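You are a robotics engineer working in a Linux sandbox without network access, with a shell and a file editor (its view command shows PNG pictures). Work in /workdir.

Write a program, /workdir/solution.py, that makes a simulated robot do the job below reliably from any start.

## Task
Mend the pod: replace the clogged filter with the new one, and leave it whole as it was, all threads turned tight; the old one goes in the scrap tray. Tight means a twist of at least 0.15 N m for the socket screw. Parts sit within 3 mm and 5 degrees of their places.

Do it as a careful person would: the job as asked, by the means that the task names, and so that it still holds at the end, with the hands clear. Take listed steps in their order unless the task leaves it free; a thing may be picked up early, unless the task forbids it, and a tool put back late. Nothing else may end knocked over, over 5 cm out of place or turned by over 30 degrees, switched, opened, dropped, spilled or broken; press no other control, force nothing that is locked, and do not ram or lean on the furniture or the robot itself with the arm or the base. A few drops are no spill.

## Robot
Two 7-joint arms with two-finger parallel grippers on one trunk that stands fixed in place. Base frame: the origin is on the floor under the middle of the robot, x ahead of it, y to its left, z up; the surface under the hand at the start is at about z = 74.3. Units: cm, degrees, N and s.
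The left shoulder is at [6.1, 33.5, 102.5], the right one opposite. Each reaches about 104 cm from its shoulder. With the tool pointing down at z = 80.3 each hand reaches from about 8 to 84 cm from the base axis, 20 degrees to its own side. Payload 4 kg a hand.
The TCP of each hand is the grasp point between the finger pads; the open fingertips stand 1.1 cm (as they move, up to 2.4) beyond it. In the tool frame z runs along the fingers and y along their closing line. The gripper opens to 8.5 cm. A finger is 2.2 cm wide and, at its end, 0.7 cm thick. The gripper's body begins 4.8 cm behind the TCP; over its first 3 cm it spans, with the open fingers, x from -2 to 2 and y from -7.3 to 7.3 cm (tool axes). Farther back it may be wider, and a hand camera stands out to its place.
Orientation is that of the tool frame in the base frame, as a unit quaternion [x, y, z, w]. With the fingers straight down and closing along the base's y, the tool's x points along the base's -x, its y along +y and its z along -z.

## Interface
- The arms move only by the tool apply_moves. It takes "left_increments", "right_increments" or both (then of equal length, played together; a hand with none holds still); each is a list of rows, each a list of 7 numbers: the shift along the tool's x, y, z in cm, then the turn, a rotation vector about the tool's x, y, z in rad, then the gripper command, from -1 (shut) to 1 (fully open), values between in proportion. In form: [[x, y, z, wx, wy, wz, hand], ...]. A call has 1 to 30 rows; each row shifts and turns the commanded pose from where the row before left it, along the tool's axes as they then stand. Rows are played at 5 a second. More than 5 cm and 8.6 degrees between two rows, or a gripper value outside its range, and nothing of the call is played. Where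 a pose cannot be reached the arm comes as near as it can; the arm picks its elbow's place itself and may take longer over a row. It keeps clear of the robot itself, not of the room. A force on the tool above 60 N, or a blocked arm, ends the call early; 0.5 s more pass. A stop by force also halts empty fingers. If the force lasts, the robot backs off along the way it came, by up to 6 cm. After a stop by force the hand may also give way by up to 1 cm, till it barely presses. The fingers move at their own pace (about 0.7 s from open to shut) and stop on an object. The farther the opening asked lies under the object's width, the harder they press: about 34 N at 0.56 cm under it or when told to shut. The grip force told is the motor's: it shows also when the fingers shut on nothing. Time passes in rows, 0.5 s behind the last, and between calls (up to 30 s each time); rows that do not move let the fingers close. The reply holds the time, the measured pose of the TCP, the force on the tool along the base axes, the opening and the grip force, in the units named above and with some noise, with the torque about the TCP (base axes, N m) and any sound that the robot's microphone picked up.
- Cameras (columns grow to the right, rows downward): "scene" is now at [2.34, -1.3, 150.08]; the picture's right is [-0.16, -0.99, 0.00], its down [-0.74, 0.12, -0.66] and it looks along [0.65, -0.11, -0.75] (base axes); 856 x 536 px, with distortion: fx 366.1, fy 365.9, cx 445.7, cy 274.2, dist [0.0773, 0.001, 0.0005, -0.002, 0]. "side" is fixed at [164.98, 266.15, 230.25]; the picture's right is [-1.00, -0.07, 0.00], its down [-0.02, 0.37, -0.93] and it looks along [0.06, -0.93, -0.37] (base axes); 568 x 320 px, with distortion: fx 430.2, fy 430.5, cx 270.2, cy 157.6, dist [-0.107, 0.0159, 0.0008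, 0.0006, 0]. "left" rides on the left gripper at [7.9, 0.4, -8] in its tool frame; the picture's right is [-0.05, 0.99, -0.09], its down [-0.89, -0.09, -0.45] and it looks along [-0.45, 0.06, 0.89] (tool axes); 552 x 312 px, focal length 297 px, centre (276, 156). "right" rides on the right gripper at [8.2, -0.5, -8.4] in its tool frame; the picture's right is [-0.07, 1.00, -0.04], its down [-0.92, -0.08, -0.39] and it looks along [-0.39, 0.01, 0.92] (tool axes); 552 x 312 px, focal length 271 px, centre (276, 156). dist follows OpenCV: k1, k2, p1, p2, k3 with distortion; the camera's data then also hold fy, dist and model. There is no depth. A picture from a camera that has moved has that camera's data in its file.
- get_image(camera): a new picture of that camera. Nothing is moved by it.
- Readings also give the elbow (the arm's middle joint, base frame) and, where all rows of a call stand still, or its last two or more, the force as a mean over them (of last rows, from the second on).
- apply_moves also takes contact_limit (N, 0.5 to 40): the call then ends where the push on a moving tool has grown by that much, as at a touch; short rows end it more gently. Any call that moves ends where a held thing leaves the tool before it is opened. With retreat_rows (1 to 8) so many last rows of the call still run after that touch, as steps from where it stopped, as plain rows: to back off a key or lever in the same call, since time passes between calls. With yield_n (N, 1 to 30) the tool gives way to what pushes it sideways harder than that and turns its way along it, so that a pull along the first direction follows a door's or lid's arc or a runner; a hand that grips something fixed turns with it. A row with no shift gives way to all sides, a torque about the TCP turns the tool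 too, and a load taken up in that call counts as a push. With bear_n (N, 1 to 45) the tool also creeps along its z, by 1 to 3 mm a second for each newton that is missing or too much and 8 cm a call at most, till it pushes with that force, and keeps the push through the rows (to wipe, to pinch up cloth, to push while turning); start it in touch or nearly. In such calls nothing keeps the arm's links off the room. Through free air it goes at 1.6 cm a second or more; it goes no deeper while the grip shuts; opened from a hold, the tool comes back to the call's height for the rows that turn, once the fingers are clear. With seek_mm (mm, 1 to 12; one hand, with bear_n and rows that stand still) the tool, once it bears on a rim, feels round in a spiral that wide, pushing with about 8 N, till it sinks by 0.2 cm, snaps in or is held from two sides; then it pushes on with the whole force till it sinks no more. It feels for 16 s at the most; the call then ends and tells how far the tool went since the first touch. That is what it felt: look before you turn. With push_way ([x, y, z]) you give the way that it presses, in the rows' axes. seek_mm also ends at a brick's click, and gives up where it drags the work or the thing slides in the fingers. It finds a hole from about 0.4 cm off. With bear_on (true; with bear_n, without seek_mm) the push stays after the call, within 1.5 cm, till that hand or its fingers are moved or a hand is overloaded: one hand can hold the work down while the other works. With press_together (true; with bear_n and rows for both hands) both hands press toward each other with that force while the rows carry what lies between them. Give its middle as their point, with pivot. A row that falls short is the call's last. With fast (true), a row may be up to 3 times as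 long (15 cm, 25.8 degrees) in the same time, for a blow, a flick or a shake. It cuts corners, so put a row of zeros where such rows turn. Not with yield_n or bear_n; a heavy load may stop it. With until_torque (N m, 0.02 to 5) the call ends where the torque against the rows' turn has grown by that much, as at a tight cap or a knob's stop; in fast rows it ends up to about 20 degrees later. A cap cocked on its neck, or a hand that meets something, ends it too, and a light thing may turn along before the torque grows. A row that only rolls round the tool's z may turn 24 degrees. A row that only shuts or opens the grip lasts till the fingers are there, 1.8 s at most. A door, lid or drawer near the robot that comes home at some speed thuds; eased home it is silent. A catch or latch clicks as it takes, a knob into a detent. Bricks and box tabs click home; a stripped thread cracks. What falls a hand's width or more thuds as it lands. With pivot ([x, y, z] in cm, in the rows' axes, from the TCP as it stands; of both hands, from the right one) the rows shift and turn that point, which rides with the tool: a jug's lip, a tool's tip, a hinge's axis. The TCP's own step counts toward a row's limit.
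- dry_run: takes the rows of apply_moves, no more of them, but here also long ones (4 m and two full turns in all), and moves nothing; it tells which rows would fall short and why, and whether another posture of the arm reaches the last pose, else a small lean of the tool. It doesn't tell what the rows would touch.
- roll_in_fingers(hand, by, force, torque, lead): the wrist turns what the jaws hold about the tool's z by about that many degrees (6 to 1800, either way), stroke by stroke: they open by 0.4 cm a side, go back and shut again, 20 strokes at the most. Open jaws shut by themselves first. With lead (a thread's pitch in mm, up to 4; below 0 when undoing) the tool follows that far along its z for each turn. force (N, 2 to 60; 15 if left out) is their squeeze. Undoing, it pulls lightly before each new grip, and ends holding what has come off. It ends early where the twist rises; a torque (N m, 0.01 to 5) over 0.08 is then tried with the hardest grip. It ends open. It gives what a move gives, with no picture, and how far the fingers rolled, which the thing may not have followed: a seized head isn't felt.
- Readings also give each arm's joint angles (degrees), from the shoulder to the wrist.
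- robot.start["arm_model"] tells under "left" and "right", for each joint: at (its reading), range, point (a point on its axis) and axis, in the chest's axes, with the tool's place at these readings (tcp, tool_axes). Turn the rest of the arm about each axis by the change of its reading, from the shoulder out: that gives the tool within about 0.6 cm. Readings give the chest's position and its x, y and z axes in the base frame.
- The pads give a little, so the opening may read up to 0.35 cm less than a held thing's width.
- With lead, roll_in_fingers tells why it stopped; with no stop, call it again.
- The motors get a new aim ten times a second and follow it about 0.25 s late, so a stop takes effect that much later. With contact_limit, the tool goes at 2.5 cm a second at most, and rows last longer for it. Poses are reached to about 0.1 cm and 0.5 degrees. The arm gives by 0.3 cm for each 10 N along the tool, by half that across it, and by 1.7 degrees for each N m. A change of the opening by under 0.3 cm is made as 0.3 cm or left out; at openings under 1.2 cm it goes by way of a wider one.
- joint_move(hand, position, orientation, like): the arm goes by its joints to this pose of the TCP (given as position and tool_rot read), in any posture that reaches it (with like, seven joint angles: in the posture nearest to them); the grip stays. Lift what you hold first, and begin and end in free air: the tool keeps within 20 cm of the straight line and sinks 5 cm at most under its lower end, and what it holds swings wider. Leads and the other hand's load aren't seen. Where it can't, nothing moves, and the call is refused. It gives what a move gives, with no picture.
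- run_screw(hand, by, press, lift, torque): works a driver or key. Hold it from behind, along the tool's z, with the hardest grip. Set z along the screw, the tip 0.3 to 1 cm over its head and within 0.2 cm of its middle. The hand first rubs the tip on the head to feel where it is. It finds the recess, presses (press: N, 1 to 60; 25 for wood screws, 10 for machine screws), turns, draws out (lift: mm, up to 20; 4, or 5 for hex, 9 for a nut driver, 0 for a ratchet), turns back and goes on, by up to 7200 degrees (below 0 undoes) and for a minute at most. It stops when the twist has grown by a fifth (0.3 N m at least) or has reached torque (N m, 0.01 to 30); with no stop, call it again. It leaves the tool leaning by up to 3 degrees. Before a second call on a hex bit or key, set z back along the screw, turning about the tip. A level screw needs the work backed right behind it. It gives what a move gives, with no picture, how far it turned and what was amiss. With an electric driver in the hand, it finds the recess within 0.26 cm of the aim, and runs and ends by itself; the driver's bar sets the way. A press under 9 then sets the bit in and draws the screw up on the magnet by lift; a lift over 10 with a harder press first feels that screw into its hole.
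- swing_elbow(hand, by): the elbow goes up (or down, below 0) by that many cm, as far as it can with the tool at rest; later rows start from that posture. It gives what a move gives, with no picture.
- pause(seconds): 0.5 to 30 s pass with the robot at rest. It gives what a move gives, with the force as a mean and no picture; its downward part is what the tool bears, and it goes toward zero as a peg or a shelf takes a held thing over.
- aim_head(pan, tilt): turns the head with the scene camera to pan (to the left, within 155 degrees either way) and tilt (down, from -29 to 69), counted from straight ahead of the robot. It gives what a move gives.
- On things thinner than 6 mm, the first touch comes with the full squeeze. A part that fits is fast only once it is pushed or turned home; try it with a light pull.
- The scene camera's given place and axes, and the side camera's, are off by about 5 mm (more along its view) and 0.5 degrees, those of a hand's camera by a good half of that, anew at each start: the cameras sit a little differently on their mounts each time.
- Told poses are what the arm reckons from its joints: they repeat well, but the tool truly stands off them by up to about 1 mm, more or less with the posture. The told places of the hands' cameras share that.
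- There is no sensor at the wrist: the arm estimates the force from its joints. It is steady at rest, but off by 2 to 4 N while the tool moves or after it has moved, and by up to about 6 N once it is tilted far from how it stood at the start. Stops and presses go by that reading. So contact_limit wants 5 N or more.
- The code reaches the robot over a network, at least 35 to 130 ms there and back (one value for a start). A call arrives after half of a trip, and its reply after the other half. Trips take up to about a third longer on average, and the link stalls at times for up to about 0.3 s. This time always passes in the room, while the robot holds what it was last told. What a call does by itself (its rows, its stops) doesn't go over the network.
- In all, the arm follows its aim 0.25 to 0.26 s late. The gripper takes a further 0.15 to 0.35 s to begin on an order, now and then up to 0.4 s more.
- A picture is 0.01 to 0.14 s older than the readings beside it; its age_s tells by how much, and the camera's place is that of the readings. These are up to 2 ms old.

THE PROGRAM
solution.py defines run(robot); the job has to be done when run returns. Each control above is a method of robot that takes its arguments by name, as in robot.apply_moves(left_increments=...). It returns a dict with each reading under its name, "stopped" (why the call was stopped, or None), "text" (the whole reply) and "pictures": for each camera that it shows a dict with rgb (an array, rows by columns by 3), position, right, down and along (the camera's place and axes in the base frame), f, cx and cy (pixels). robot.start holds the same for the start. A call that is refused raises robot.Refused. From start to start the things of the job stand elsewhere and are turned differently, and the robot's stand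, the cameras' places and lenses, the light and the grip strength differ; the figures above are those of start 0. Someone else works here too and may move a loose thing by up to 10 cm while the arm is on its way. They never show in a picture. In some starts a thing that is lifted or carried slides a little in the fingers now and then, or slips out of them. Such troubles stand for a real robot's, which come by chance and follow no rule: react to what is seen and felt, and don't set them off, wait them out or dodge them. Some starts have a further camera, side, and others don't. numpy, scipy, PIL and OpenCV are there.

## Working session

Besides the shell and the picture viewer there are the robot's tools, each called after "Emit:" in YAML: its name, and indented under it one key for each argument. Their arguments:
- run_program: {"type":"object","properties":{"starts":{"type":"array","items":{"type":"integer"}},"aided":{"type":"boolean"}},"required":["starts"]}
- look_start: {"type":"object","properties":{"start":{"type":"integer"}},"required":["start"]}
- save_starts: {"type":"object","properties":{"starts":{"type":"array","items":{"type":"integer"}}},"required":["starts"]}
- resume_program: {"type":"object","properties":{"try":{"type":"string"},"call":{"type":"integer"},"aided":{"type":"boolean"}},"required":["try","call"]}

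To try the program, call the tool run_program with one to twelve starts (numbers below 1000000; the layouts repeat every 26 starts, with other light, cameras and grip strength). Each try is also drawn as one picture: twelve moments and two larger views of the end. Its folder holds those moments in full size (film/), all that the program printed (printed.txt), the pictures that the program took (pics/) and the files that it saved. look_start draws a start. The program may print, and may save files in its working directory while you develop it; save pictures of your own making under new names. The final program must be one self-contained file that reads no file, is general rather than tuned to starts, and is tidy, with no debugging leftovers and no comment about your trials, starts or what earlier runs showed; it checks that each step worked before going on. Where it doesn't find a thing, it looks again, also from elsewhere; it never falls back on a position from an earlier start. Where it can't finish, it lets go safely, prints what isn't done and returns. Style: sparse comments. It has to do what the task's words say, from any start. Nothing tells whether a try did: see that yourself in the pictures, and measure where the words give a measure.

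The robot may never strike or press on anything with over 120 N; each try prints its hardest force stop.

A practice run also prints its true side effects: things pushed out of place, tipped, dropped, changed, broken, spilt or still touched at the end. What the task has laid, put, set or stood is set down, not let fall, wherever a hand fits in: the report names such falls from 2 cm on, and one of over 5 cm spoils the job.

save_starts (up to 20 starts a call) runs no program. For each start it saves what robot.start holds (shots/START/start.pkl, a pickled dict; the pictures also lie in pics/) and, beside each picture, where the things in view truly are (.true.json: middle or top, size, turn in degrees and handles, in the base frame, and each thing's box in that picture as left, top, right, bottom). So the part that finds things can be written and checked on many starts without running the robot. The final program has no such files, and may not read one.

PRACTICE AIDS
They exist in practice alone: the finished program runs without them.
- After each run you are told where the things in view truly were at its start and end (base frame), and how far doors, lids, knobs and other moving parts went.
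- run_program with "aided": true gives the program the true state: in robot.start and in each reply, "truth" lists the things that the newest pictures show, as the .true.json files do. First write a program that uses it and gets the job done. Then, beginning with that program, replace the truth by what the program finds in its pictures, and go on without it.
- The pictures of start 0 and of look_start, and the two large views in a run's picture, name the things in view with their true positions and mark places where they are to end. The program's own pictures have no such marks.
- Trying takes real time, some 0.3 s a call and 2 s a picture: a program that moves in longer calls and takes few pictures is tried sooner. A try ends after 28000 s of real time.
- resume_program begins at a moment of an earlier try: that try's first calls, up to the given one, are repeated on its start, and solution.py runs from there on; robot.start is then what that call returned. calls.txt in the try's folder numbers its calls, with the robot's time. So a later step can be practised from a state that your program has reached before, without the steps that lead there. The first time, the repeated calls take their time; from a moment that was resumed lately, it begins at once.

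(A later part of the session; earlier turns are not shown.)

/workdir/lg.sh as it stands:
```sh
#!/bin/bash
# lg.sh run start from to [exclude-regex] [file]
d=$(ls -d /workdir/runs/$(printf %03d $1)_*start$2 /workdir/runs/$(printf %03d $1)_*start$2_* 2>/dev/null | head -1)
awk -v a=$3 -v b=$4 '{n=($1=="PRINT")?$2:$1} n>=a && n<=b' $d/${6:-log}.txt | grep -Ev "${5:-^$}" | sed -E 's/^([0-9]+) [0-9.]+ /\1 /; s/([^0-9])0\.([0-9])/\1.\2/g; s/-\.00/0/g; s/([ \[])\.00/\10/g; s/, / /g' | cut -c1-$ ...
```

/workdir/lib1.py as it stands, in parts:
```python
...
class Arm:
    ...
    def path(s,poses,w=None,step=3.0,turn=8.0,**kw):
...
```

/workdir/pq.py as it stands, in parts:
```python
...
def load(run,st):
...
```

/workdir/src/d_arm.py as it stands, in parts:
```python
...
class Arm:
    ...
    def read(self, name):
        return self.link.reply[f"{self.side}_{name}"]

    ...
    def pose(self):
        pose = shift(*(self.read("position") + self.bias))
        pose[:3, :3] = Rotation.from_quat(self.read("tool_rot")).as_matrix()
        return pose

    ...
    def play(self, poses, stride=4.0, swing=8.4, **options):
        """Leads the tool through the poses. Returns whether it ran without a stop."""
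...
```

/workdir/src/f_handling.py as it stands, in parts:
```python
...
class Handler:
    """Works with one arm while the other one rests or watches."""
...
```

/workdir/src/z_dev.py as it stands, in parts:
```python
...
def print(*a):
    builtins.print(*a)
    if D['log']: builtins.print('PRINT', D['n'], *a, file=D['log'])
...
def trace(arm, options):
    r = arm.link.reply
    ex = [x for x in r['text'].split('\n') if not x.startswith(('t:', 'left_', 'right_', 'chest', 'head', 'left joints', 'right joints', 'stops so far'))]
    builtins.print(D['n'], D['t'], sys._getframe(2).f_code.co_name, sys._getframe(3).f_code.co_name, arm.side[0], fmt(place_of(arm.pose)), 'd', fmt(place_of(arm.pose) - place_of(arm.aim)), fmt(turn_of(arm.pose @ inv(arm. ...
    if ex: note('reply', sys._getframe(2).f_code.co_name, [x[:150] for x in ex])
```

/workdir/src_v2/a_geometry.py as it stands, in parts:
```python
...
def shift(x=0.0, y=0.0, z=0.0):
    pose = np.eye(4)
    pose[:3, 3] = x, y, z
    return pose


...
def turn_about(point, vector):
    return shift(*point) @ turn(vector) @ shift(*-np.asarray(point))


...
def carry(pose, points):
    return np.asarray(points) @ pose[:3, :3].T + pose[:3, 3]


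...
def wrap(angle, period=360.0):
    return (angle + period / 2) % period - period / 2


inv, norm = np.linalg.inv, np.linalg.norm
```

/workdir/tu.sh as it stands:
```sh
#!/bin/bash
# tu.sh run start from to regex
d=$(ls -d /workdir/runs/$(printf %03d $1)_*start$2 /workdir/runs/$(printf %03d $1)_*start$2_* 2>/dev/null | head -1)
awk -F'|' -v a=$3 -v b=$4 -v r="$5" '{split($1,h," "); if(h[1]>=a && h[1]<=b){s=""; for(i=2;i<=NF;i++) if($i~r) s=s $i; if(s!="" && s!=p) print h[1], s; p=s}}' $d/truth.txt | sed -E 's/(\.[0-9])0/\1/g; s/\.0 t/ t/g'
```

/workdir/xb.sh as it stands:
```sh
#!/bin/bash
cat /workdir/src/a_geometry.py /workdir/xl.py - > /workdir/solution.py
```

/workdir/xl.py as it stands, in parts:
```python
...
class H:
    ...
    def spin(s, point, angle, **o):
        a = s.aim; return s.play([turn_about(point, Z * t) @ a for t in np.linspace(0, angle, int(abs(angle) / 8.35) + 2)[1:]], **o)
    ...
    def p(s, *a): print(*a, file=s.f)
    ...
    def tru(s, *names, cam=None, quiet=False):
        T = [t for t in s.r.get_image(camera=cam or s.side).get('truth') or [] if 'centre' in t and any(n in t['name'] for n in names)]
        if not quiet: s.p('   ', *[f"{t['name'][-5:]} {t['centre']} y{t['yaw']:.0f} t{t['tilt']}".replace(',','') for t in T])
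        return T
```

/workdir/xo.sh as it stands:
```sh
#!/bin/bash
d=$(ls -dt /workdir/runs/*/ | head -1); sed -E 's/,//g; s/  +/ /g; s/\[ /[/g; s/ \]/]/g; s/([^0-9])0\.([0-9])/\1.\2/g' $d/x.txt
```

```bash
cd /workdir && cat xl.py; for r in 011_start1 014_start10; do echo "== $r"; sed -n '/^def run/,$p' runs/$r/solution.py | cut -c1-170 | head -32; cut -c1-120 runs/$r/printed.txt | head -24; done
```

```text
np.set_printoptions(suppress=True, precision=2, linewidth=200)
class H:
    def __init__(s, robot, side='left', opening=0.0):
        s.r, s.side, s.opening = robot, side, opening
        s.last = robot.start if side+'_position' in robot.start else robot.pause(seconds=0.5); s.aim = s.pose; s.f=open('x.txt','w',buffering=1)
    @property
    def pose(s):
        M = shift(*s.last[s.side+'_position']); M[:3,:3] = Rotation.from_quat(s.last[s.side+'_tool_rot']).as_matrix(); return M
    def play(s, poses, stride=4.0, swing=8.4, **o):
        rows = []
        for pose in poses:
            change = inv(s.aim) @ pose; way, vector = place_of(change), turn_of(change)
            count = int(max(norm(way) / stride, norm(vector) / swing)) + 1
            rows += [[*(way / count @ turn(vector * k / count)[:3, :3]), *np.radians(vector / count), 2 * s.opening / 8.5 - 1] for k in range(count)]
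            s.aim = pose
        for i in range(0, len(rows), 30):
            s.last = s.r.apply_moves(**{s.side+'_increments': np.round(rows[i:i+30], 7).tolist()}, **o)
            if s.last['stopped']: s.p('STOP', s.last['stopped'][:90]); s.aim = s.pose; return False
        return True
    def by(s, x=0, y=0, z=0, **o): return s.play([shift(x, y, z) @ s.aim], **o)
    def spin(s, point, angle, **o):
        a = s.aim; return s.play([turn_about(point, Z * t) @ a for t in np.linspace(0, angle, int(abs(angle) / 8.35) + 2)[1:]], **o)
    def grip(s, w): s.opening = w; s.play([s.aim, s.aim])
    def p(s, *a): print(*a, file=s.f)
    def st(s, tag=''):
        g = lambda k: s.last[s.side+'_'+k]
        s.p(tag, place_of(s.pose), 'd', place_of(s.pose)-place_of(s.aim), '%.1f'%turn_of(s.pose@inv(s.aim))[2], 'F', g('contact_force'), 'Tz', g('ft_torque')[2], 'w', g('gripper_width'))
    def tru(s, *names, cam=None, quiet=False):
        T = [t for t in s.r.get_image(camera=cam or s.side).get('truth') or [] if 'centre' in t and any(n in t['name'] for n in names)]
        if not quiet: s.p('   ', *[f"{t['name'][-5:]} {t['centre']} y{t['yaw']:.0f} t{t['tilt']}".replace(',','') for t in T])
        return T
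== 011_start1
def run(robot):
    L=Arm(robot,'left')
    L.rows([[0]*6+[-1]]*2,bear_n=8,seek_mm=4); L.sync(); L.show('seek'); print(L.last['stopped'])
    L.go([*L.p[:2],85.0],contact_limit=10,step=0.5); L.show('rack')
    if L.p[2]>85.5: return
    L.grip(5); L.go([62.6,50.4,95]); tr(L.pic('racked'),'key')
    L.go([65.3,20.3,92],w=8.5); L.pic('pod')
    L.go([67.3,20.27,88],down(98),w=7); L.go([67.3,20.27,83.0],contact_limit=8); L.show()
    L.grip(4.6); L.show('grip'); L.pic('p1')
    for z in (83.5,84,85,88):
        L.go([67.3,20.27,z],contact_limit=20); L.show('lift')
        if L.last['stopped']: return
    tr(L.pic('p2'),'plate','screw','filter','valve')
    L.go([52,26,88]); L.go([52,26,79]); 
    for z in (77.6,77.2,76.9,76.6): L.go([52,26,z],step=0.3); L.show('down')
    tr(L.pic('p3'),'screw','plate'); L.grip(7); L.go([52,26,88]); tr(L.pic('p4'),'screw','plate')
    L.go([66,20.27,87],down(8),w=8.5); print([t for t in L.pic('o0')['truth'] if 'filter' in t['name']])
    L.go([67.3,20.27,87],down(98)); L.pic('o1')
    L.go([67.3,20.27,87],down(98,-45)); L.pic('o2')
    L.go([67.3,20.27,88],down(8)); L.show()
seek 236.1 [62.58 50.25 85.15] d [0. 0. 0.] [ 0.6 -1.   7.7] F [-1.8  0.2 -0.2] Tz -0.1 w 2.15 57.8 stopped in row 2 (le
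stopped in row 2 (left hand): it sank and bears again, or is held from two sides; the commanded pose is now the measured
rack 236.9 [62.59 50.27 85.15] d [0.01 0.02 0.15] [ 0.6 -0.8  7.7] F [-2.   0.6  1.3] Tz -0.11 w 2.15 58.0  
   TRUE tee handle hex key [62.6, 50.3, 80.3] -82.0 0 [74.6, 86.0]
 248.3 [67.33 20.24 83.13] d [ 0.03 -0.03  0.13] [-0.2  0.1 98.2] F [-1.7 -0.7  1. ] Tz 0.08 w 7.0 0.1  
grip 249.8 [67.34 20.24 83.17] d [ 0.04 -0.03  0.17] [-0.2  0.1 98.1] F [-1.2 -0.8  0.9] Tz 0.05 w 5.2 33.9  
lift 250.7 [67.34 20.28 83.5 ] d [0.04 0.01 0.  ] [-0.2  0.1 98.1] F [-0.4 -1.3 -1.6] Tz -0.02 w 5.2 33.7  
lift 251.5 [67.38 20.26 84.09] d [ 0.08 -0.01  0.09] [-0.2  0.1 98.2] F [-1.2 -1.5 -2. ] Tz 0.02 w 5.2 34.7  
lift 252.5 [67.32 20.28 85.17] d [0.02 0.01 0.17] [-0.2  0.1 98.2] F [-1.6 -1.1 -2.6] Tz -0.14 w 5.2 34.2  
lift 254.3 [67.39 20.28 88.11] d [0.09 0.01 0.11] [-0.2  0.1 98.2] F [-0.5  1.2 -1.7] Tz -0.18 w 5.2 33.7  
   TRUE new filter [59.8, 8.7, 75.5] -35.0 0 [74.0, 77.0]
   TRUE suction plate [67.3, 20.3, 86.8] -82.0 0 [85.2, 88.5]
   TRUE socket screw [66.5, 26.5, 85.7] 158.0 0 [84.7, 86.8]
   TRUE socket screw [68.3, 14.0, 85.7] 158.0 0 [84.7, 86.8]
down 258.9 [52.06 25.95 77.63] d [ 0.06 -0.05  0.03] [-0.2  0.1 98.1] F [-2.  -0.3 -1.9] Tz -0.14 w 5.2 33.9  
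down 259.9 [52.12 25.94 77.25] d [ 0.12 -0.06  0.05] [-0.2  0.1 98.1] F [-1.7 -0.3 -1.4] Tz -0.1 w 5.2 34.3  
down 260.7 [52.08 25.97 76.97] d [ 0.08 -0.03  0.07] [-0.2  0.1 98.1] F [-1.4  0.4 -1.2] Tz 0.02 w 5.2 34.1  
down 261.7 [52.18 25.89 76.92] d [ 0.18 -0.11  0.32] [-0.3  0.2 98.1] F [-1.8 -0.3  6.3] Tz -0.05 w 5.2 34.0  
   TRUE suction plate [52.1, 26.0, 75.7] -82.0 0 [74.0, 77.3]
   TRUE socket screw [51.2, 32.2, 75.1] 158.0 0 [74.0, 76.1]
   TRUE socket screw [53.0, 19.7, 75.1] 158.0 0 [74.0, 76.1]
   TRUE suction plate [52.2, 26.0, 75.7] -82.0 0 [74.0, 77.3]
   TRUE socket screw [51.2, 32.2, 75.1] 158.0 0 [74.0, 76.1]
   TRUE socket screw [53.0, 19.7, 75.1] 158.0 0 [74.0, 76.1]
== 014_start10
def run(robot):
    L=Arm(robot,'left'); Rr=Arm(robot,'right')
    Rr.posture([-25,10,0,85,0,85,0]); L.posture([-20,15,0,85,0,80,20])
    PI=35
    K=np.array([74.6,21.0,85.0]); R=down(-8,PI); G=K-R.apply([0,0,0.5])
    L.go(G+UP*8,R,w=5); L.pic('t0'); L.go(G,contact_limit=8); L.pic('t1'); L.grip(0); L.show(); L.pic('t2')
    tip=L.R.inv().apply(K-UP*10.3-L.p); tip[1]=0
    L.go(G+UP*12); tr(L.pic('t3'),'key')
    def at(c,yaw): R=down(yaw,PI); return (np.array(c)-R.apply(tip),R)
    def arc(c,a,b): n=int(np.ceil(abs(b-a)/8)); return [at(c,a+(b-a)*i/n) for i in range(1,n+1)]
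    S=np.array([69.65,-15.5,81.9])
    L.path([at(S+UP*4,-8)]); L.joints(); L.path(arc(S+UP*4,-8,-68)); L.joints(); L.path([at(S+UP*0.5,-68)]); tr(L.pic('t4'),'key'); L.show('over',tip)
    def seat(y):
        L.path([at(S+UP*0.3,y),at(S-UP*0.65,y)],step=0.4); L.show('in',tip)
        if (L.p+L.R.apply(tip))[2]>S[2]-0.3:
            L.path([at(S-UP*0.3+0.012*j*np.array([np.cos(j*0.9),np.sin(j*0.9),0]),y+6*np.sin(j)) for j in range(24)]+[at(S-UP*0.65,y)]); L.show('spiral',tip)
    for i in range(3):
        seat(-68); L.path(arc(S-UP*0.65,-68,-4)+[at(S-UP*0.65,-8)]); L.show('turned',tip)
        L.path([at(S+UP*0.4,-8)]+arc(S+UP*0.4,-8,-68)*(i<2),step=0.5); L.joints()
    tr(L.pic('t5'),'key','screw')
    for i in range(6):
        seat(-8)
        for a in range(-8,-68,-15): L.path(arc(S-UP*0.65,a,a-15-4*(a==-53))); print('  ',a-15,L.T,L.F,L.last['stopped'],[x for x in L.last['text'].split('\n') if 'sound' 
        L.path([at(S-UP*0.65,-68),at(S+UP*0.4,-68)]+arc(S+UP*0.4,-68,-8),step=0.5); tr(L.pic('t6'),'key','screw')
posture 8.5 [ 41.08 -49.15 110.21] d [0. 0. 0.] [  0.1   0.1 -25. ] F [-0.2  1.5 -1. ] Tz -0.02 w 8.51 0.1  
[-27.5, 10.2, -3.0, 84.8, 0.5, 85.2, -0.4] None
posture 15.3 [ 45.37  47.25 106.74] d [0. 0. 0.] [0. 0. 0.] F [ 2.4 -0.1  1.3] Tz 0.1 w 8.51 0.1  
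[-17.7, 14.9, 3.1, 85.0, -0.9, 80.0, 20.9] None
 24.6 [74.36 20.97 85.41] d [ 0.04 -0.07  0.  ] [  0.3 -35.   -8.1] F [ 0.6 -0.5  1.7] Tz 0.12 w 2.2 40.7  
   TRUE tee handle hex key [74.6, 21.0, 92.5] -98.0 0 [86.8, 98.2]
[50.6, 54.1, 15.8, 46.5, 9.8, 51.8, -40.7] [230.0, -150.0]
[20.5, 56.8, -26.8, 44.1, 2.2, 52.9, 36.9] [150.0, -230.0]
   TRUE tee handle hex key [69.8, -15.4, 88.1] -158.0 0 [82.4, 93.8]
over 33.0 [ 69.73 -15.5   82.35] d [ 0.08 -0.   -0.05] [  0.2 -35.1 -67.9] F [1.1 0.3 0. ] Tz 0.01 w 2.2 40.7  
in 34.6 [ 69.7  -15.56  81.87] d [ 0.05 -0.06  0.62] [  0.1 -35.2 -67.9] F [0.  1.9 7.3] Tz -0.07 w 2.2 40.5  
spiral 40.2 [ 69.63 -15.6   81.46] d [-0.02 -0.1   0.21] [ -0.3 -35.  -68. ] F [-2.  -0.6  3.1] Tz 0.15 w 2.2 40.7  
turned 42.6 [ 69.63 -15.49  81.42] d [-0.02  0.01  0.17] [  0.1 -34.9  -8.1] F [-0.1  2.6  2.6] Tz -0.3 w 2.2 40.9  
[20.2, 58.2, -26.3, 48.0, 1.7, 47.9, 38.0] [160.0, -240.0]
in 46.9 [ 69.68 -15.56  81.84] d [ 0.03 -0.06  0.59] [ -0.1 -35.1 -67.9] F [0.2 0.9 7.5] Tz 0.1 w 2.2 40.3  
spiral 52.6 [ 69.67 -15.57  81.47] d [ 0.02 -0.07  0.22] [  0.1 -35.1 -68. ] F [-0.8 -0.3  2. ] Tz -0.03 w 2.2 40.7  
turned 55.0 [ 69.65 -15.45  81.44] d [-0.    0.05  0.19] [  0.3 -35.1  -8.2] F [-0.9  3.6  3.2] Tz -0.4 w 2.2 40.6  
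[20.2, 58.3, -26.2, 48.0, 1.1, 47.9, 38.7] [160.0, -240.0]
in 59.3 [ 69.67 -15.56  81.86] d [ 0.02 -0.06  0.61] [  0.2 -35.1 -68. ] F [-1.3  0.5  7.2] Tz 0.13 w 2.2 40.3  
spiral 64.9 [ 69.67 -15.57  81.53] d [ 0.02 -0.07  0.28] [  0.  -35.1 -67.9] F [0.2 2.  3.7] Tz 0.03 w 2.2 41.1  
turned 67.3 [ 69.66 -15.44  81.47] d [0.01 0.06 0.22] [  0.3 -35.   -7.9] F [0.4 2.  3.1] Tz -0.25 w 2.2 40.6  
[52.7, 56.2, 20.9, 49.3, 4.7, 47.9, -39.5] [240.0, -160.0]
   TRUE socket screw [71.5, -3.0, 80.8] -98.0 0 [79.8, 81.9]
   TRUE socket screw [69.6, -15.5, 80.9] 80.0 0 [79.9, 82.0]
```

```bash
cd /workdir && grep -E "stroke" runs/028_start9/log.txt | sed -n '15,18p' | cut -c1-60;  grep -E "stroke" runs/028_start5/log.txt | sed -n '10,11p' | cut -c1-60; grep " pod \[" runs/028_start{5,9}/log.txt | grep -v spot | cut -c1-100
cat > /tmp/seat_exp.py <<'EOF'
def run(robot):
    h=H(robot,'left',0)
    def truth():
        T=h.tru('socket screw','key',cam='right',quiet=True)
        k=[t for t in T if 'key' in t['name']][0]
        s=min((t for t in T if 'screw' in t['name']),key=lambda t:norm(np.subtract(t['centre'],k['centre'])))
        return s,k
    s,k=truth(); c=np.array(s['centre'],float)
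    h.spin(c,-30); h.spin(c,4); h.aim=h.pose
    ref=h.pose; s,k=truth(); kyaw=k['yaw']
    def at(d,yaw,off=0): return shift(*(np.zeros(3)+off+(0.48-d)*Z))@turn_about(c,Z*yaw)@ref
    depth=lambda: 0.48+ref[2,3]-h.pose[2,3]
    rng=np.random.default_rng(1)
    ring=lambda r,a: r*np.array([np.cos(a),np.sin(a),0])
    offs=[ring(r,a) for r,a in [(0,0),(.1,0),(.1,1.57),(.1,3.14),(.1,4.7),(.2,.8),(.2,2.4),(.2,3.9),(.2,5.5),(.3,0),(.3,1.57),(.3,3.14)]]
    h.play([at(-0.8,0)],stride=0.7); res={}
    for off in offs:
        for name in 'ABCDE':
            ph=wrap(s['yaw']-kyaw,60); y=ph+rng.uniform(-2,2)
            h.play([at(-0.9,y+10,off+ring(1,rng.uniform(0,7))),at(-0.9,y,off),at(-0.3,y-8*(name=='A'),off)])
            if name=='A': P=[at(.55,y-8,off),at(.55,y,off),at(.55,y+8,off)]
            if name=='B': P=[at(.55,y,off)]
            if name=='C': P=[at(0.05+.4*j/23,y,off+ring(.33*(1-j/24),j*.9)) for j in range(24)]+[at(.55,y,off)]
            if name=='D': P=[at(.3,y,off+ring(.4*j/23,j*.9)) for j in range(24)]+[at(.55,y,off)]
            if name=='E': P=[at(.3,y+5*np.sin(j*1.3),off+ring(.4*j/23,j*.9)) for j in range(24)]+[at(.55,y,off)]
            h.play(P,stride=0.5); d=depth()
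            h.play([at(d,y,off),at(-0.9,y,off)],stride=0.7)
            was=s['yaw']; s,k=truth()
            res.setdefault(name,[]).append('%.2f/%d'%(d,wrap(s['yaw']-was)))
    for n,v in res.items(): h.p(n,*v)
    h.p(s['centre'],k['tilt'])
EOF
./xb.sh < /tmp/seat_exp.py
```

```text
140 250.8 stroke 0.36 0.00 [1.30 1.20 5.60] [0.22 -0.14 -0.0
146 258.9 stroke 0.36 -0.01 [0.80 3.10 5.10] [-0.07 0.00 -0.
157 272.1 stroke 0.32 0.14 [1.10 1.80 4.30] [-0.27 0.20 -0.0
163 280.4 stroke 0.40 0.28 [2.80 0.70 3.00] [-0.28 0.19 -0.2
106 217.9 stroke 0.42 0.00 [2.20 0.80 2.20] [-0.32 -0.20 -0.
132 248.9 stroke 0.38 0.16 [2.20 1.50 3.40] [-0.36 -0.08 -0.
runs/028_start5/log.txt:10 25.8 pod [70.85 13.65 74.22 0.00 0.00 10.16] [0.82 0.81 0.79] ERR [-0.05 
runs/028_start5/log.txt:13 36.2 pod [70.89 13.59 74.23 0.00 0.00 10.23] [0.95] ERR [-0.01 -0.11 -0.0
runs/028_start9/log.txt:10 27.4 pod [68.42 -3.31 73.79 0.00 0.00 -4.95] [0.92 0.79 0.85] ERR [0.02 -
runs/028_start9/log.txt:13 37.9 pod [68.47 -3.31 73.77 0.00 0.00 -4.81] [0.93] ERR [0.07 -0.01 -0.08
```

Emit:
resume_program:
  try: "028_start9"
  call: 163
  aided: true

```text
start 9: the program ran to its end; ended at 698 s after 245 calls; force stops 0; side effects: pod key is still touched; pod screw2 was turned back after it was tightened; picture: runs/029_start9/film.png
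truly, at the start (base frame, cm): new filter middle [75.4, 12.7, 75.4], turned 131.0 degrees; suction plate middle [68.4, -3.3, 81.7], turned -95.0 degrees; socket screw middle [68.9, 3.0, 80.6], turned -95.0 degrees; socket screw middle [67.9, -9.6, 80.6], turned -95.0 degrees; scrap tray top [68.3, -26.5, 74.3], turned -69.0 degrees; tee handle hex key middle [70.4, 27.2, 80.2], turned -95.0 degrees; scrap tray middle [68.3, -26.5, 75.3], turned -69.0 degrees
truly, at the end (base frame, cm): new filter middle [75.4, 12.7, 75.4], turned 131.0 degrees; touch valve middle [68.4, -3.3, 82.3], turned -95.0 degrees; suction plate middle [68.4, -3.3, 81.7], turned -95.0 degrees; socket screw middle [69.0, 3.0, 81.1], turned 111.0 degrees; socket screw middle [67.9, -9.6, 80.7], turned 130.0 degrees; scrap tray top [68.3, -26.5, 74.3], turned -69.0 degrees; tee handle hex key middle [67.4, -9.6, 88.1], turned -109.0 degrees; scrap tray middle [68.3, -26.5, 75.3], turned -69.0 degrees; vacuum pod leaflet middle [93.9, -17.9, 87.8], turned -94.0 degrees
```

```bash
cd /workdir && ./xo.sh
```

```text
A .47/3 -.02/2 .49/4 -.01/0 .00/4 .02/-2 .03/0 .03/0 .04/0 .05/3 .07/0 .05/0
B .49/-1 .07/0 .49/0 .47/0 .00/0 .01/0 .04/0 .04/0 .04/0 .13/0 .05/0 .06/0
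C .46/0 .47/-1 .49/1 .49/0 .49/1 .02/-1 .50/1 .50/0 .53/1 .06/0 .07/0 .05/0
D .49/1 .44/-1 .47/0 .50/-1 .01/0 .49/1 .53/0 .05/0 .54/1 .53/-1 .53/0 .07/0
E .49/1 .47/-1 .49/-1 .49/0 .50/0 .53/2 .52/2 .52/2 .05/0 .55/-2 .53/2 .06/0
[67.9 -9.6 80.7] 2
```

```bash
cd /workdir && python3 - <<'EOF'
s=open('/tmp/seat_exp.py').read()
i=s.index("    offs=["); 
s=s[:i]+'''    offs=[ring(r,a) for r,a in [(0,0),(0,0),(.1,0),(.1,1.57),(.1,3.14),(.1,4.7),(.2,.8),(.2,2.4),(.2,3.9),(.2,5.5)]]
    h.play([at(-0.8,0)],stride=0.7); res={}; w=1
    for off in offs:
        w=-w
        for name in 'ABCDE':
            ph=wrap(s['yaw']-kyaw,60); need=rng.uniform(10,58); y=ph-w*need
            y=wrap(y+30*w,60)-30*w
            h.play([at(-0.9,y+10,off+ring(1,rng.uniform(0,7))),at(-0.9,y,off),at(-0.3,y,off)])
            sp=lambda d,n=19,R=.35:[at(d,y,off+ring(R*j/(n-1),j*.9)) for j in range(n)]
            sw=lambda d,r,n=9:[at(d,y+w*66*(j+1)/n,off+ring(r,(j+19)*.9)) for j in range(n)]
            if name=='A': P=[at(.3,y+w*66*j/27+4*np.sin(1.3*j),off+ring(.35*j/27,j*.9)) for j in range(28)]
            if name=='B': P=sp(.3)+sw(.3,0)
            if name=='C': P=sp(.3)+sw(.3,.2,28)
            if name=='D': P=sp(.3)+sw(.18,.1,14)
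            if name=='E': P=sp(.3)+sw(.55,.15,14)
            h.play(P+[at(.55,y+w*66,off)],stride=0.5); d=depth(); y+=62*w
            h.play([at(d,y,off),at(-0.9,y,off)],stride=0.7)
            was=s['yaw']; s,k=truth()
            res.setdefault(name,[]).append('%.2f/%d:%d'%(d,66-need,w*wrap(s['yaw']-was)))
    for n,v in res.items(): h.p(n,*v)
    h.p(s['centre'],k['tilt'])
'''
open('/tmp/seat_exp2.py','w').write(s)
EOF
./xb.sh < /tmp/seat_exp2.py
```

```text
(no output)
```

Emit:
resume_program:
  try: "028_start0"
  call: 91
  aided: true

```text
start 0: the program ran to its end; ended at 772 s after 235 calls; force stops 0; side effects: pod key is still touched; pod screw1 was turned back after it was tightened; picture: runs/030_start0/film.png
truly, at the start (base frame, cm): new filter middle [67.8, -27.1, 75.8], turned -43.0 degrees; suction plate middle [69.9, -2.7, 82.1], turned -100.0 degrees; socket screw middle [71.0, 3.5, 81.0], turned -100.0 degrees; socket screw middle [68.8, -8.9, 81.0], turned -100.0 degrees; scrap tray top [58.6, -19.1, 74.7], turned 148.0 degrees; scrap tray middle [58.6, -19.1, 75.7], turned 148.0 degrees; tee handle hex key middle [74.6, 27.4, 80.6], turned -100.0 degrees
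truly, at the end (base frame, cm): new filter middle [67.8, -27.1, 75.8], turned -43.0 degrees; touch valve middle [69.9, -2.7, 82.7], turned -100.0 degrees; suction plate middle [69.9, -2.7, 82.1], turned -100.0 degrees; socket screw middle [71.0, 3.5, 81.3], turned 70.0 degrees; socket screw middle [68.8, -8.9, 81.0], turned -100.0 degrees; scrap tray top [58.6, -19.1, 74.7], turned 148.0 degrees; tee handle hex key middle [71.8, 3.3, 89.7], turned -85.0 degrees; vacuum pod leaflet middle [90.6, -7.1, 86.5], turned -113.0 degrees; scrap tray middle [58.6, -19.1, 75.7], turned 148.0 degrees
```

```bash
cd /workdir && ./xo.sh
```

```text
A .00/31:13 .03/19:0 .00/19:0 -.88/31:0 -.90/25:0 -.98/23:0 -1.56/42:0 -2.23/48:0 -.93/24:0 -.95/22:0
B .01/49:13 .02/40:0 .02/32:0 -.83/26:0 -.94/27:0 -.96/46:0 -1.50/25:0 -2.21/13:0 -.88/19:0 -.95/36:0
C .02/41:0 .02/41:0 .00/9:0 -.88/26:0 -.96/15:0 -.94/46:0 -1.56/15:0 -2.32/27:0 -.95/16:0 -.85/43:0
D .02/16:0 .01/49:0 .01/30:0 -.84/54:0 -.90/31:0 -.94/14:0 -2.19/45:0 -.84/23:0 -.96/16:0 -.88/50:0
E .01/29:1 .03/46:1 -.65/48:0 -.89/33:0 -.91/48:0 -.98/13:0 -2.19/17:0 -.94/16:0 -.96/37:0 -.88/37:0
[71.0 3.5 81.3] 11
```

```bash
cd /workdir && grep -E "stroke" runs/028_start9/log.txt | awk '{printf "%s:%s ", $1,$5}'
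```

```text
43:0.00 49:0.16 55:0.47 61:0.78 67:1.09 73:1.40 79:1.71 85:2.03 91:2.34 97:2.65 108:2.96 114:3.27 120:3.58 126:3.89 140:0.00 146:-0.01 157:0.14 163:0.28 169:0.42 175:0.57 181:0.71 187:0.86 193:1.00 199:1.15 205:1.29 211:1.44 222:1.58 228:1.72 234:1.87 240:2.01 246:2.16 252:2.30 258:2.45 264:2.59 270:2.74 276:2.88 282:3.02 288:3.17 299:3.31 305:3.46 914:3.60 935:3.59 941:3.74 947:3.88 953:4.03 
```

Emit:
resume_program:
  try: "028_start9"
  call: 79
  aided: true

```text
start 9: the program ran to its end; ended at 767 s after 235 calls; force stops 0; side effects: pod key is still touched; pod screw1 was turned back after it was tightened; picture: runs/031_start9/film.png
truly, at the start (base frame, cm): new filter middle [75.4, 12.7, 75.4], turned 131.0 degrees; suction plate middle [68.4, -3.3, 81.7], turned -95.0 degrees; socket screw middle [68.9, 3.0, 80.6], turned -95.0 degrees; socket screw middle [67.9, -9.6, 80.6], turned -95.0 degrees; scrap tray top [68.3, -26.5, 74.3], turned -69.0 degrees; tee handle hex key middle [70.4, 27.2, 80.2], turned -95.0 degrees; scrap tray middle [68.3, -26.5, 75.3], turned -69.0 degrees
truly, at the end (base frame, cm): new filter middle [75.4, 12.7, 75.4], turned 131.0 degrees; touch valve middle [68.4, -3.3, 82.3], turned -95.0 degrees; suction plate middle [68.4, -3.3, 81.7], turned -95.0 degrees; socket screw middle [68.9, 3.0, 80.9], turned -52.0 degrees; socket screw middle [67.9, -9.6, 80.6], turned -95.0 degrees; scrap tray top [68.3, -26.5, 74.3], turned -69.0 degrees; tee handle hex key middle [70.6, 3.5, 90.1], turned -78.0 degrees; vacuum pod leaflet middle [93.9, -17.9, 87.8], turned -94.0 degrees; scrap tray middle [68.3, -26.5, 75.3], turned -69.0 degrees
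```

```bash
cd /workdir && ./xo.sh
```

```text
A .01/31:19 .11/19:0 .16/19:0 -.34/31:0 -.31/25:0 -1.00/23:0 -1.04/42:0 -.92/48:0 -.98/24:0 -.92/22:0
B .13/49:-1 .18/40:0 .20/32:0 -.28/26:0 -.36/27:0 -1.05/46:0 -1.08/25:0 -.95/13:0 -.91/19:0 -.96/36:0
C .14/41:0 .17/41:0 .20/9:0 -.35/26:0 -.26/15:0 -.97/46:0 -.95/15:0 -.93/27:0 -.98/16:0 -.93/43:0
D .12/16:0 .11/49:0 .26/30:0 -.31/54:0 -.24/31:0 -1.00/14:0 -.97/45:0 -.96/23:0 -1.00/16:0 -.93/50:0
E .12/29:0 .15/46:0 -.31/48:0 -.24/33:0 -.71/48:0 -1.02/13:0 -.95/17:0 -.94/16:0 -.94/37:0 -.93/37:0
[68.9 3.0 80.9] 0
```

```bash
cd /workdir && sed -i 's/h.spin(c,-30); h.spin(c,4)/h.spin(c,-68); h.spin(c,4)/' /tmp/seat_exp2.py && sed -i "s/            if s.last\['stopped'\]: s.p('STOP', s.last\['stopped'\]\[:90\])/            if s.last['stopped'] or 'out of reach' in s.last['text']: s.p('STOP', str(s.last['stopped'])[:90])/" xl.py && ./xb.sh < /tmp/seat_exp2.py
```

```text
(no output)
```

Emit:
resume_program:
  try: "028_start9"
  call: 79
  aided: true

```text
start 9: the program ran to its end; ended at 757 s after 235 calls; force stops 0; side effects: pod key is still touched; picture: runs/032_start9/film.png
truly, at the start (base frame, cm): new filter middle [75.4, 12.7, 75.4], turned 131.0 degrees; suction plate middle [68.4, -3.3, 81.7], turned -95.0 degrees; socket screw middle [68.9, 3.0, 80.6], turned -95.0 degrees; socket screw middle [67.9, -9.6, 80.6], turned -95.0 degrees; scrap tray top [68.3, -26.5, 74.3], turned -69.0 degrees; tee handle hex key middle [70.4, 27.2, 80.2], turned -95.0 degrees; scrap tray middle [68.3, -26.5, 75.3], turned -69.0 degrees
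truly, at the end (base frame, cm): new filter middle [75.4, 12.7, 75.4], turned 131.0 degrees; touch valve middle [68.4, -3.3, 82.3], turned -95.0 degrees; suction plate middle [68.4, -3.3, 81.7], turned -95.0 degrees; socket screw middle [68.9, 3.0, 81.0], turned 147.0 degrees; socket screw middle [67.9, -9.6, 80.6], turned -95.0 degrees; scrap tray top [68.3, -26.5, 74.3], turned -69.0 degrees; tee handle hex key middle [68.6, 3.0, 88.6], turned -93.0 degrees; vacuum pod leaflet middle [93.9, -17.9, 87.8], turned -94.0 degrees; scrap tray middle [68.3, -26.5, 75.3], turned -69.0 degrees
```

```bash
cd /workdir && ./xo.sh
```

```text
A .48/31:28 .51/19:16 .49/19:17 .49/31:28 .11/25:2 .00/23:2 .08/42:-1 -.06/48:3 -.05/24:-1 .33/22:19
B .52/49:45 .51/40:36 .38/32:29 .51/26:23 .00/27:1 .28/46:42 .05/25:1 -.04/13:4 -.06/19:9 -.06/36:13
C .52/41:36 .13/41:18 .50/9:66 .34/26:23 .02/15:1 .20/46:43 .34/15:12 -.06/27:1 -.04/16:1 .09/43:39
D .54/16:10 .23/49:46 .14/30:0 .31/54:50 -.02/31:1 -.02/14:0 -.03/45:1 -.05/23:0 -.04/16:0 -.09/50:4
E .52/29:25 .49/46:43 .54/48:45 .46/33:30 .00/48:7 .07/13:31 -.04/17:5 -.06/16:18 -.03/37:12 .37/37:34
[68.9 3.0 81.0] 0
```

```bash
cd /workdir && cat > slides.py <<'EOF'
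import sys,re,glob,numpy as np
for run in sys.argv[1:]:
  for d in sorted(glob.glob(f'/workdir/runs/{int(run):03}_*')):
    out=[]; t0=None
    for l in open(d+'/log.txt'):
        w=l.split()
        if w[0]=='PRINT':
            if 'slipped' in l: out.append('DROP')
            continue
        if w[2]=='taken': t0=float(w[1]); out.append('|')
        if w[2]=='put' and t0 and float(w[1])-t0>60: out.append('(%d)'%(float(w[1])-t0))
        if w[2] in('gauge','SLID'):
            v=np.array(re.findall(r'\[(.*?)\]',l)[1].split(),float)
            if abs(v[-2])>.25 or abs(v[-1])>1.5: out.append('%d:z%.1f,%.0f'%(float(w[1])-t0,v[-2],v[-1])+('s' if w[2]=='SLID' else ''))
    print(d.split('start')[1],' '.join(out).replace('| |','||').replace('| |','||'))
EOF
python3 slides.py 27 28
```

```text
10 ||| 11:z0.4,0s (100) ||| (67)
14 ||||||
4 | 255:z-0.2,-3s (266) || (103) ||||||||| 35:z-0.3,0 151:z-0.6,-0 336:z0.9,0s (347)
0 | 14:z-0.5,-2 90:z-0.3,-3 397:z-0.2,-4 462:z-0.0,-3 473:z-0.0,5s
1 ||||||
10 | 85:z-0.4,-3 100:z0.3,0s 102:z-0.1,-2s 103:z-0.0,4s (139) | 118:z-0.4,-3 137:z0.3,0s (151) ||| 11:z-0.6,-3 33:z0.4,0s | 11:z-0.3,-2
11 ||||||
14 || 66:z-0.1,-2 70:z0.1,2 (284) || 56:z-0.0,5s |
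2 ||| 26:z0.6,-0s || 26:z0.6,0s | 104:z-0.5,0 211:z-0.4,-1
3 || 26:z0.6,-0s ||| 26:z0.9,-0s | 26:z0.5,-0s
5 | 13:z-0.3,-0 146:z-0.3,-1 243:z-0.6,-4 256:z1.5,7s | 109:z0.0,-3s (123) | 115:z-0.3,-1 (267) | 47:z-0.0,-2 76:z-0.6,-2 261:z0.4,0s (275) | (265) | 46:z-0.5,1 59:z0.1,14s 61:z0.2,-2s (72)
6 || 3:z-0.2,-22s
7 ||||||
8 ||||||
9 ||| (77) | (143) ||||||||| 8:z-0.1,14s 9:z0.3,1s
```

```bash
cd /workdir && cat > t5.py <<'EOF'
import sys,pickle,re; sys.path.insert(0,'src')
from g_job import *
np.set_printoptions(precision=1,suppress=True)
class R: start=pickle.load(open('shots/1/start.pkl','rb'))
h=Handler(R); A={a.side[0]:a for a in h.arms}
def pts(a,q):
    M=shift(*a.chest); P=[]
    for i in range(7):
        P.append(carry(M,a.model['point'][i])); M=M@turn_about(a.model['point'][i],np.multiply(a.model['axis'][i],q[i]-a.model['at'][i]))
    return [P[1],P[3],P[5],carry(M,a.model['tcp'])]
def line(P): return np.concatenate([np.linspace(a,b,12) for a,b in zip(P,P[1:])])
print(A['l'].upper,A['l'].fore,A['l'].hand)
for s,n in ((1,36),(3,37),(7,36),(8,36),(11,36),(14,36),(2,37),(14,69),(14,139),(6,38),(0,38),(0,140),(5,37),(5,99)):
    Q={}
    for l in open(f'runs/028_start{s}/trace.txt'):
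        w=l.split()
        if int(w[0])>n: break
        Q[w[4]]=eval(re.findall(r'\[-?\d+(?:, -?\d+){6}\]',l)[0])
    Pl,Pr=pts(A['l'],Q['l']),pts(A['r'],Q['r']); d=norm(line(Pl)[:,None]-line(Pr),axis=2); i,j=np.unravel_index(d.argmin(),d.shape)
    print(s,n,'%.1f at %.1f %.1f'%(d.min(),i/12,j/12),'L',Pl[1],Pl[2],'R',Pr[1],Pr[2],Pr[3])
EOF
python3 t5.py
```

```text
42.090414585746245 31.440195610078508 30.950098545885112
1 36 8.4 at 0.5 1.9 L [ 37.9  39.3 129.3] [ 66.6  27.  125.6] R [ 24.3  -1.3 123.2] [ 26.3  29.1 115.2] [50.7 25.3 96.5]
3 37 8.2 at 0.5 1.9 L [ 37.9  35.9 129.8] [ 65.7  21.9 125.2] R [ 24.9  -2.9 125.1] [ 26.4  27.3 116.4] [49.8 22.5 96.6]
7 36 8.2 at 0.5 1.9 L [ 37.9  35.9 129.8] [ 65.5  21.6 125.5] R [ 24.9  -2.9 125.1] [ 26.4  27.3 116.4] [50.1 21.1 97.4]
8 36 9.2 at 0.4 1.9 L [ 37.9  39.3 129.3] [ 66.6  27.  125.6] R [ 23.6  -1.3 123.8] [ 23.2  27.9 111.9] [49.5 25.1 95.9]
11 36 8.5 at 0.5 1.9 L [ 40.2  34.8 126.9] [ 69.2  22.7 126.2] R [ 25.2  -2.2 123.8] [ 27.7  27.  112.4] [53.  21.2 95.6]
14 36 7.4 at 0.3 1.9 L [ 34.5  40.8 132.5] [ 63.3  30.2 125.8] R [ 4.8  8.4 94.7] [ 20.4  31.  110. ] [47.3 30.4 94.6]
2 37 9.6 at 0.4 1.9 L [ 37.9  35.9 129.8] [ 66.2  22.7 126. ] R [ 24.5  -2.2 124.4] [ 24.4  26.5 111.7] [51.  22.1 96.5]
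14 69 10.2 at 0.7 1.9 L [ 34.5  40.8 132.5] [ 63.   29.5 125.6] R [  7.4   8.3 110.6] [ 27.8  28.7 123.1] [47.6 31.  99.5]
14 139 18.0 at 2.8 2.9 L [ 43.8  38.7 120.2] [ 66.1  17.1 124.9] R [ 41.8 -20.1 120.5] [ 72.5 -24.6 115.7] [69.7 -1.  95.9]
6 38 15.2 at 0.3 1.9 L [ 37.6  38.6 129.7] [ 67.5  30.3 124.8] R [ 24.3  -2.5 125. ] [ 26.   23.7 107.6] [52.7 29.8 93.2]
0 38 15.2 at 2.8 2.9 L [ 43.9  31.8 120.7] [ 71.4  16.6 122.5] R [ 26.7 -18.8 136.3] [ 31.3   5.7 117.1] [55.8  4.7 98.2]
0 140 14.7 at 2.9 2.9 L [ 41.2  21.6 122.6] [ 65.1   1.3 124.4] R [ 18.7 -35.1 142.5] [ 36.  -29.8 116.8] [ 56.7 -16.7  98. ]
5 37 11.3 at 0.6 1.9 L [ 42.1  36.2 123.8] [ 72.1  26.7 125.4] R [ 26.7  -5.7 126.9] [ 30.2  24.  117. ] [55.  20.6 98.8]
5 99 15.2 at 2.8 2.9 L [ 44.7  30.6 118.8] [ 70.8  14.1 125.1] R [ 24.9 -20.5 137.9] [ 32.2   1.6 116.7] [57.1  4.9 98.6]
```

```bash
cd /workdir && W=150 ./lg.sh 28 9 1150 1182; ./tu.sh 28 9 960 1190 socscr | sed 's/socscr//g'; grep -E "socket screw|taken 1" runs/028_start9/log.txt | awk '$1>955 && $1<1040' | cut -c1-130 | grep -v follow
```

```text
1151 follow socket screw .94 [.01 .02 0 0 0 0] ERR [.04 .01 -.06] yaw -4.8/197.0 tilt .0/0 #141
1154 taken 1.30 22.60 ERR [.03 .03 -.16] yaw -4.7/197.0 tilt .0/0
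1157 SLID [.52 .52 .73 .70 .72 .71] [-.06 -.09 13.63] ERR [-.08 -.28 .02] yaw -154.3/46.0 tilt 14.0/0 #142
1157 hold ERR [-.03 -.24 .09] yaw -154.3/46.0 tilt 13.9/0
1159 SLID [.43 .44 .64 .67 .61 .63] [-.34 .28 1.05] ERR [-.10 -.23 -.60] yaw -155.1/47.0 tilt 1.1/14 #143
1159 hold ERR [-.06 -.22 -.53] yaw -155.1/47.0 tilt 1.0/14
PRINT 1159 Trying again: the socket screw cannot be put there as it is held.
1162 SLID [.61 .61 .57 .70 .64 .69] [-.13 .20 0] ERR [.03 -.24 -.79] yaw -125.1/77.0 tilt .1/15 #144
1162 hold ERR [.05 -.20 -.71] yaw -125.1/77.0 tilt .1/15
1164 SLID [.55 .57 .67 .64 .61 .67] [.12 -.19 0] ERR [.01 -.26 -.55] yaw -125.1/77.0 tilt .1/15 #145
1164 hold ERR [.03 -.23 -.48] yaw -125.1/77.0 tilt .1/15
1166 gauge [.60 .62 .64 .65 .64 .63] [.03 -.04 0] ERR [-.01 -.19 -.57] yaw -125.1/77.0 tilt .3/15 #146
1169 put socket screw [.04 .08 -.23]
1173 follow socket screw .56 [.65 1.14 0 0 0 0] ERR [.16 -.49 .34] yaw -124.9/96.0 tilt .0/76 #147
1173 plan socket screw left 8.34 [48.00 -16.82] [48.00 -89.65] [68.97 2.98 79.99]
1175 follow socket screw .43 [.05 -.02 0 0 0 0] ERR [.12 -.52 .34] yaw -124.9/96.0 tilt .0/76 #148
1178 follow socket screw .37 [-.39 -.78 0 0 0 0] ERR [-.30 .25 .34] yaw -124.9/96.0 tilt .0/76 #149
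1178 follow socket screw 0 [0 0 0 0 0 0] ERR [.34 3.91 -.06] yaw -4.8/99.0 tilt .0/0 #150
1178 spot socket screw [] #151
PRINT 1178 Trying again: the socket screw is not where it should be.
1181 follow socket screw .30 [.02 -.66 0 0 0 0] ERR [.31 3.26 -.06] yaw -4.8/99.0 tilt .0/0 #152
1181 spot socket screw [.58] ERR [.06 -.57 .34] yaw -.0/96.0 tilt 180.0/76 #153
PRINT 1181 Trying again: no hand can take the socket screw where it is.
960   [69.0 3.0 81.1] y111 t0   [67.9 -9.6 81.1] y10 t0 
984   [69.0 3.0 81.2] y107 t1   [67.9 -9.6 81.1] y10 t0 
987   [70.1 21.6 81.7] y107 t1   [67.9 -9.6 81.1] y10 t0 
996   [70.0 21.6 79.0] y107 t0   [67.9 -9.6 81.1] y10 t0 
1007   [70.0 21.6 79.0] y107 t0   [67.9 -9.6 81.1] y8 t0 
1010   [70.0 21.6 79.0] y107 t0   [69.6 17.7 81.4] y8 t0 
1012   [70.0 21.6 79.0] y107 t0   [69.7 17.7 81.9] y8 t0 
1021   [70.0 21.6 79.0] y107 t0   [69.7 17.7 79.0] y9 t0 
1154   [70.0 21.6 79.1] y107 t0   [69.7 17.7 79.0] y9 t0 
1157   [68.9 3.1 83.6] y-44 t0   [69.7 17.7 79.0] y9 t0 
1159   [69.0 3.2 83.5] y-43 t14   [69.7 17.7 79.0] y9 t0 
1162   [60.0 9.2 77.0] y-13 t15   [69.7 17.7 79.0] y9 t0 
1164   [60.0 9.2 77.2] y-13 t15   [69.7 17.7 79.0] y9 t0 
1166   [60.0 9.1 77.0] y-13 t15   [69.7 17.7 79.0] y9 t0 
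1173   [60.4 8.3 74.5] y6 t76   [69.7 17.7 79.0] y9 t0 
976 1161.4 plan socket screw left 1.59 [12.00 -74.67] [12.00 -90.54] [69.98 21.61 77.89]
984 1170.2 taken 1.30 23.80 ERR [-0.06 0.00 -0.16] yaw -4.8/197.0 tilt 0.1/1
992 1179.0 put socket screw [0.01 -0.01 -0.04]
996 1182.5 plan socket screw right 5.75 [36.00 80.72] [36.00 58.02] [69.64 17.62 77.89]
1007 1201.8 taken 1.30 22.70 ERR [-0.03 -0.07 -0.06] yaw -5.0/98.0 tilt 0.1/0
1017 1212.7 put socket screw [0.03 -0.01 -0.15]
```

```bash
cd /workdir && python3 sv.py 28:9 141 142 143 146 28:14 43 27:4 43 s=5 crop=330x300 c=3
```

```text
(no output)
```

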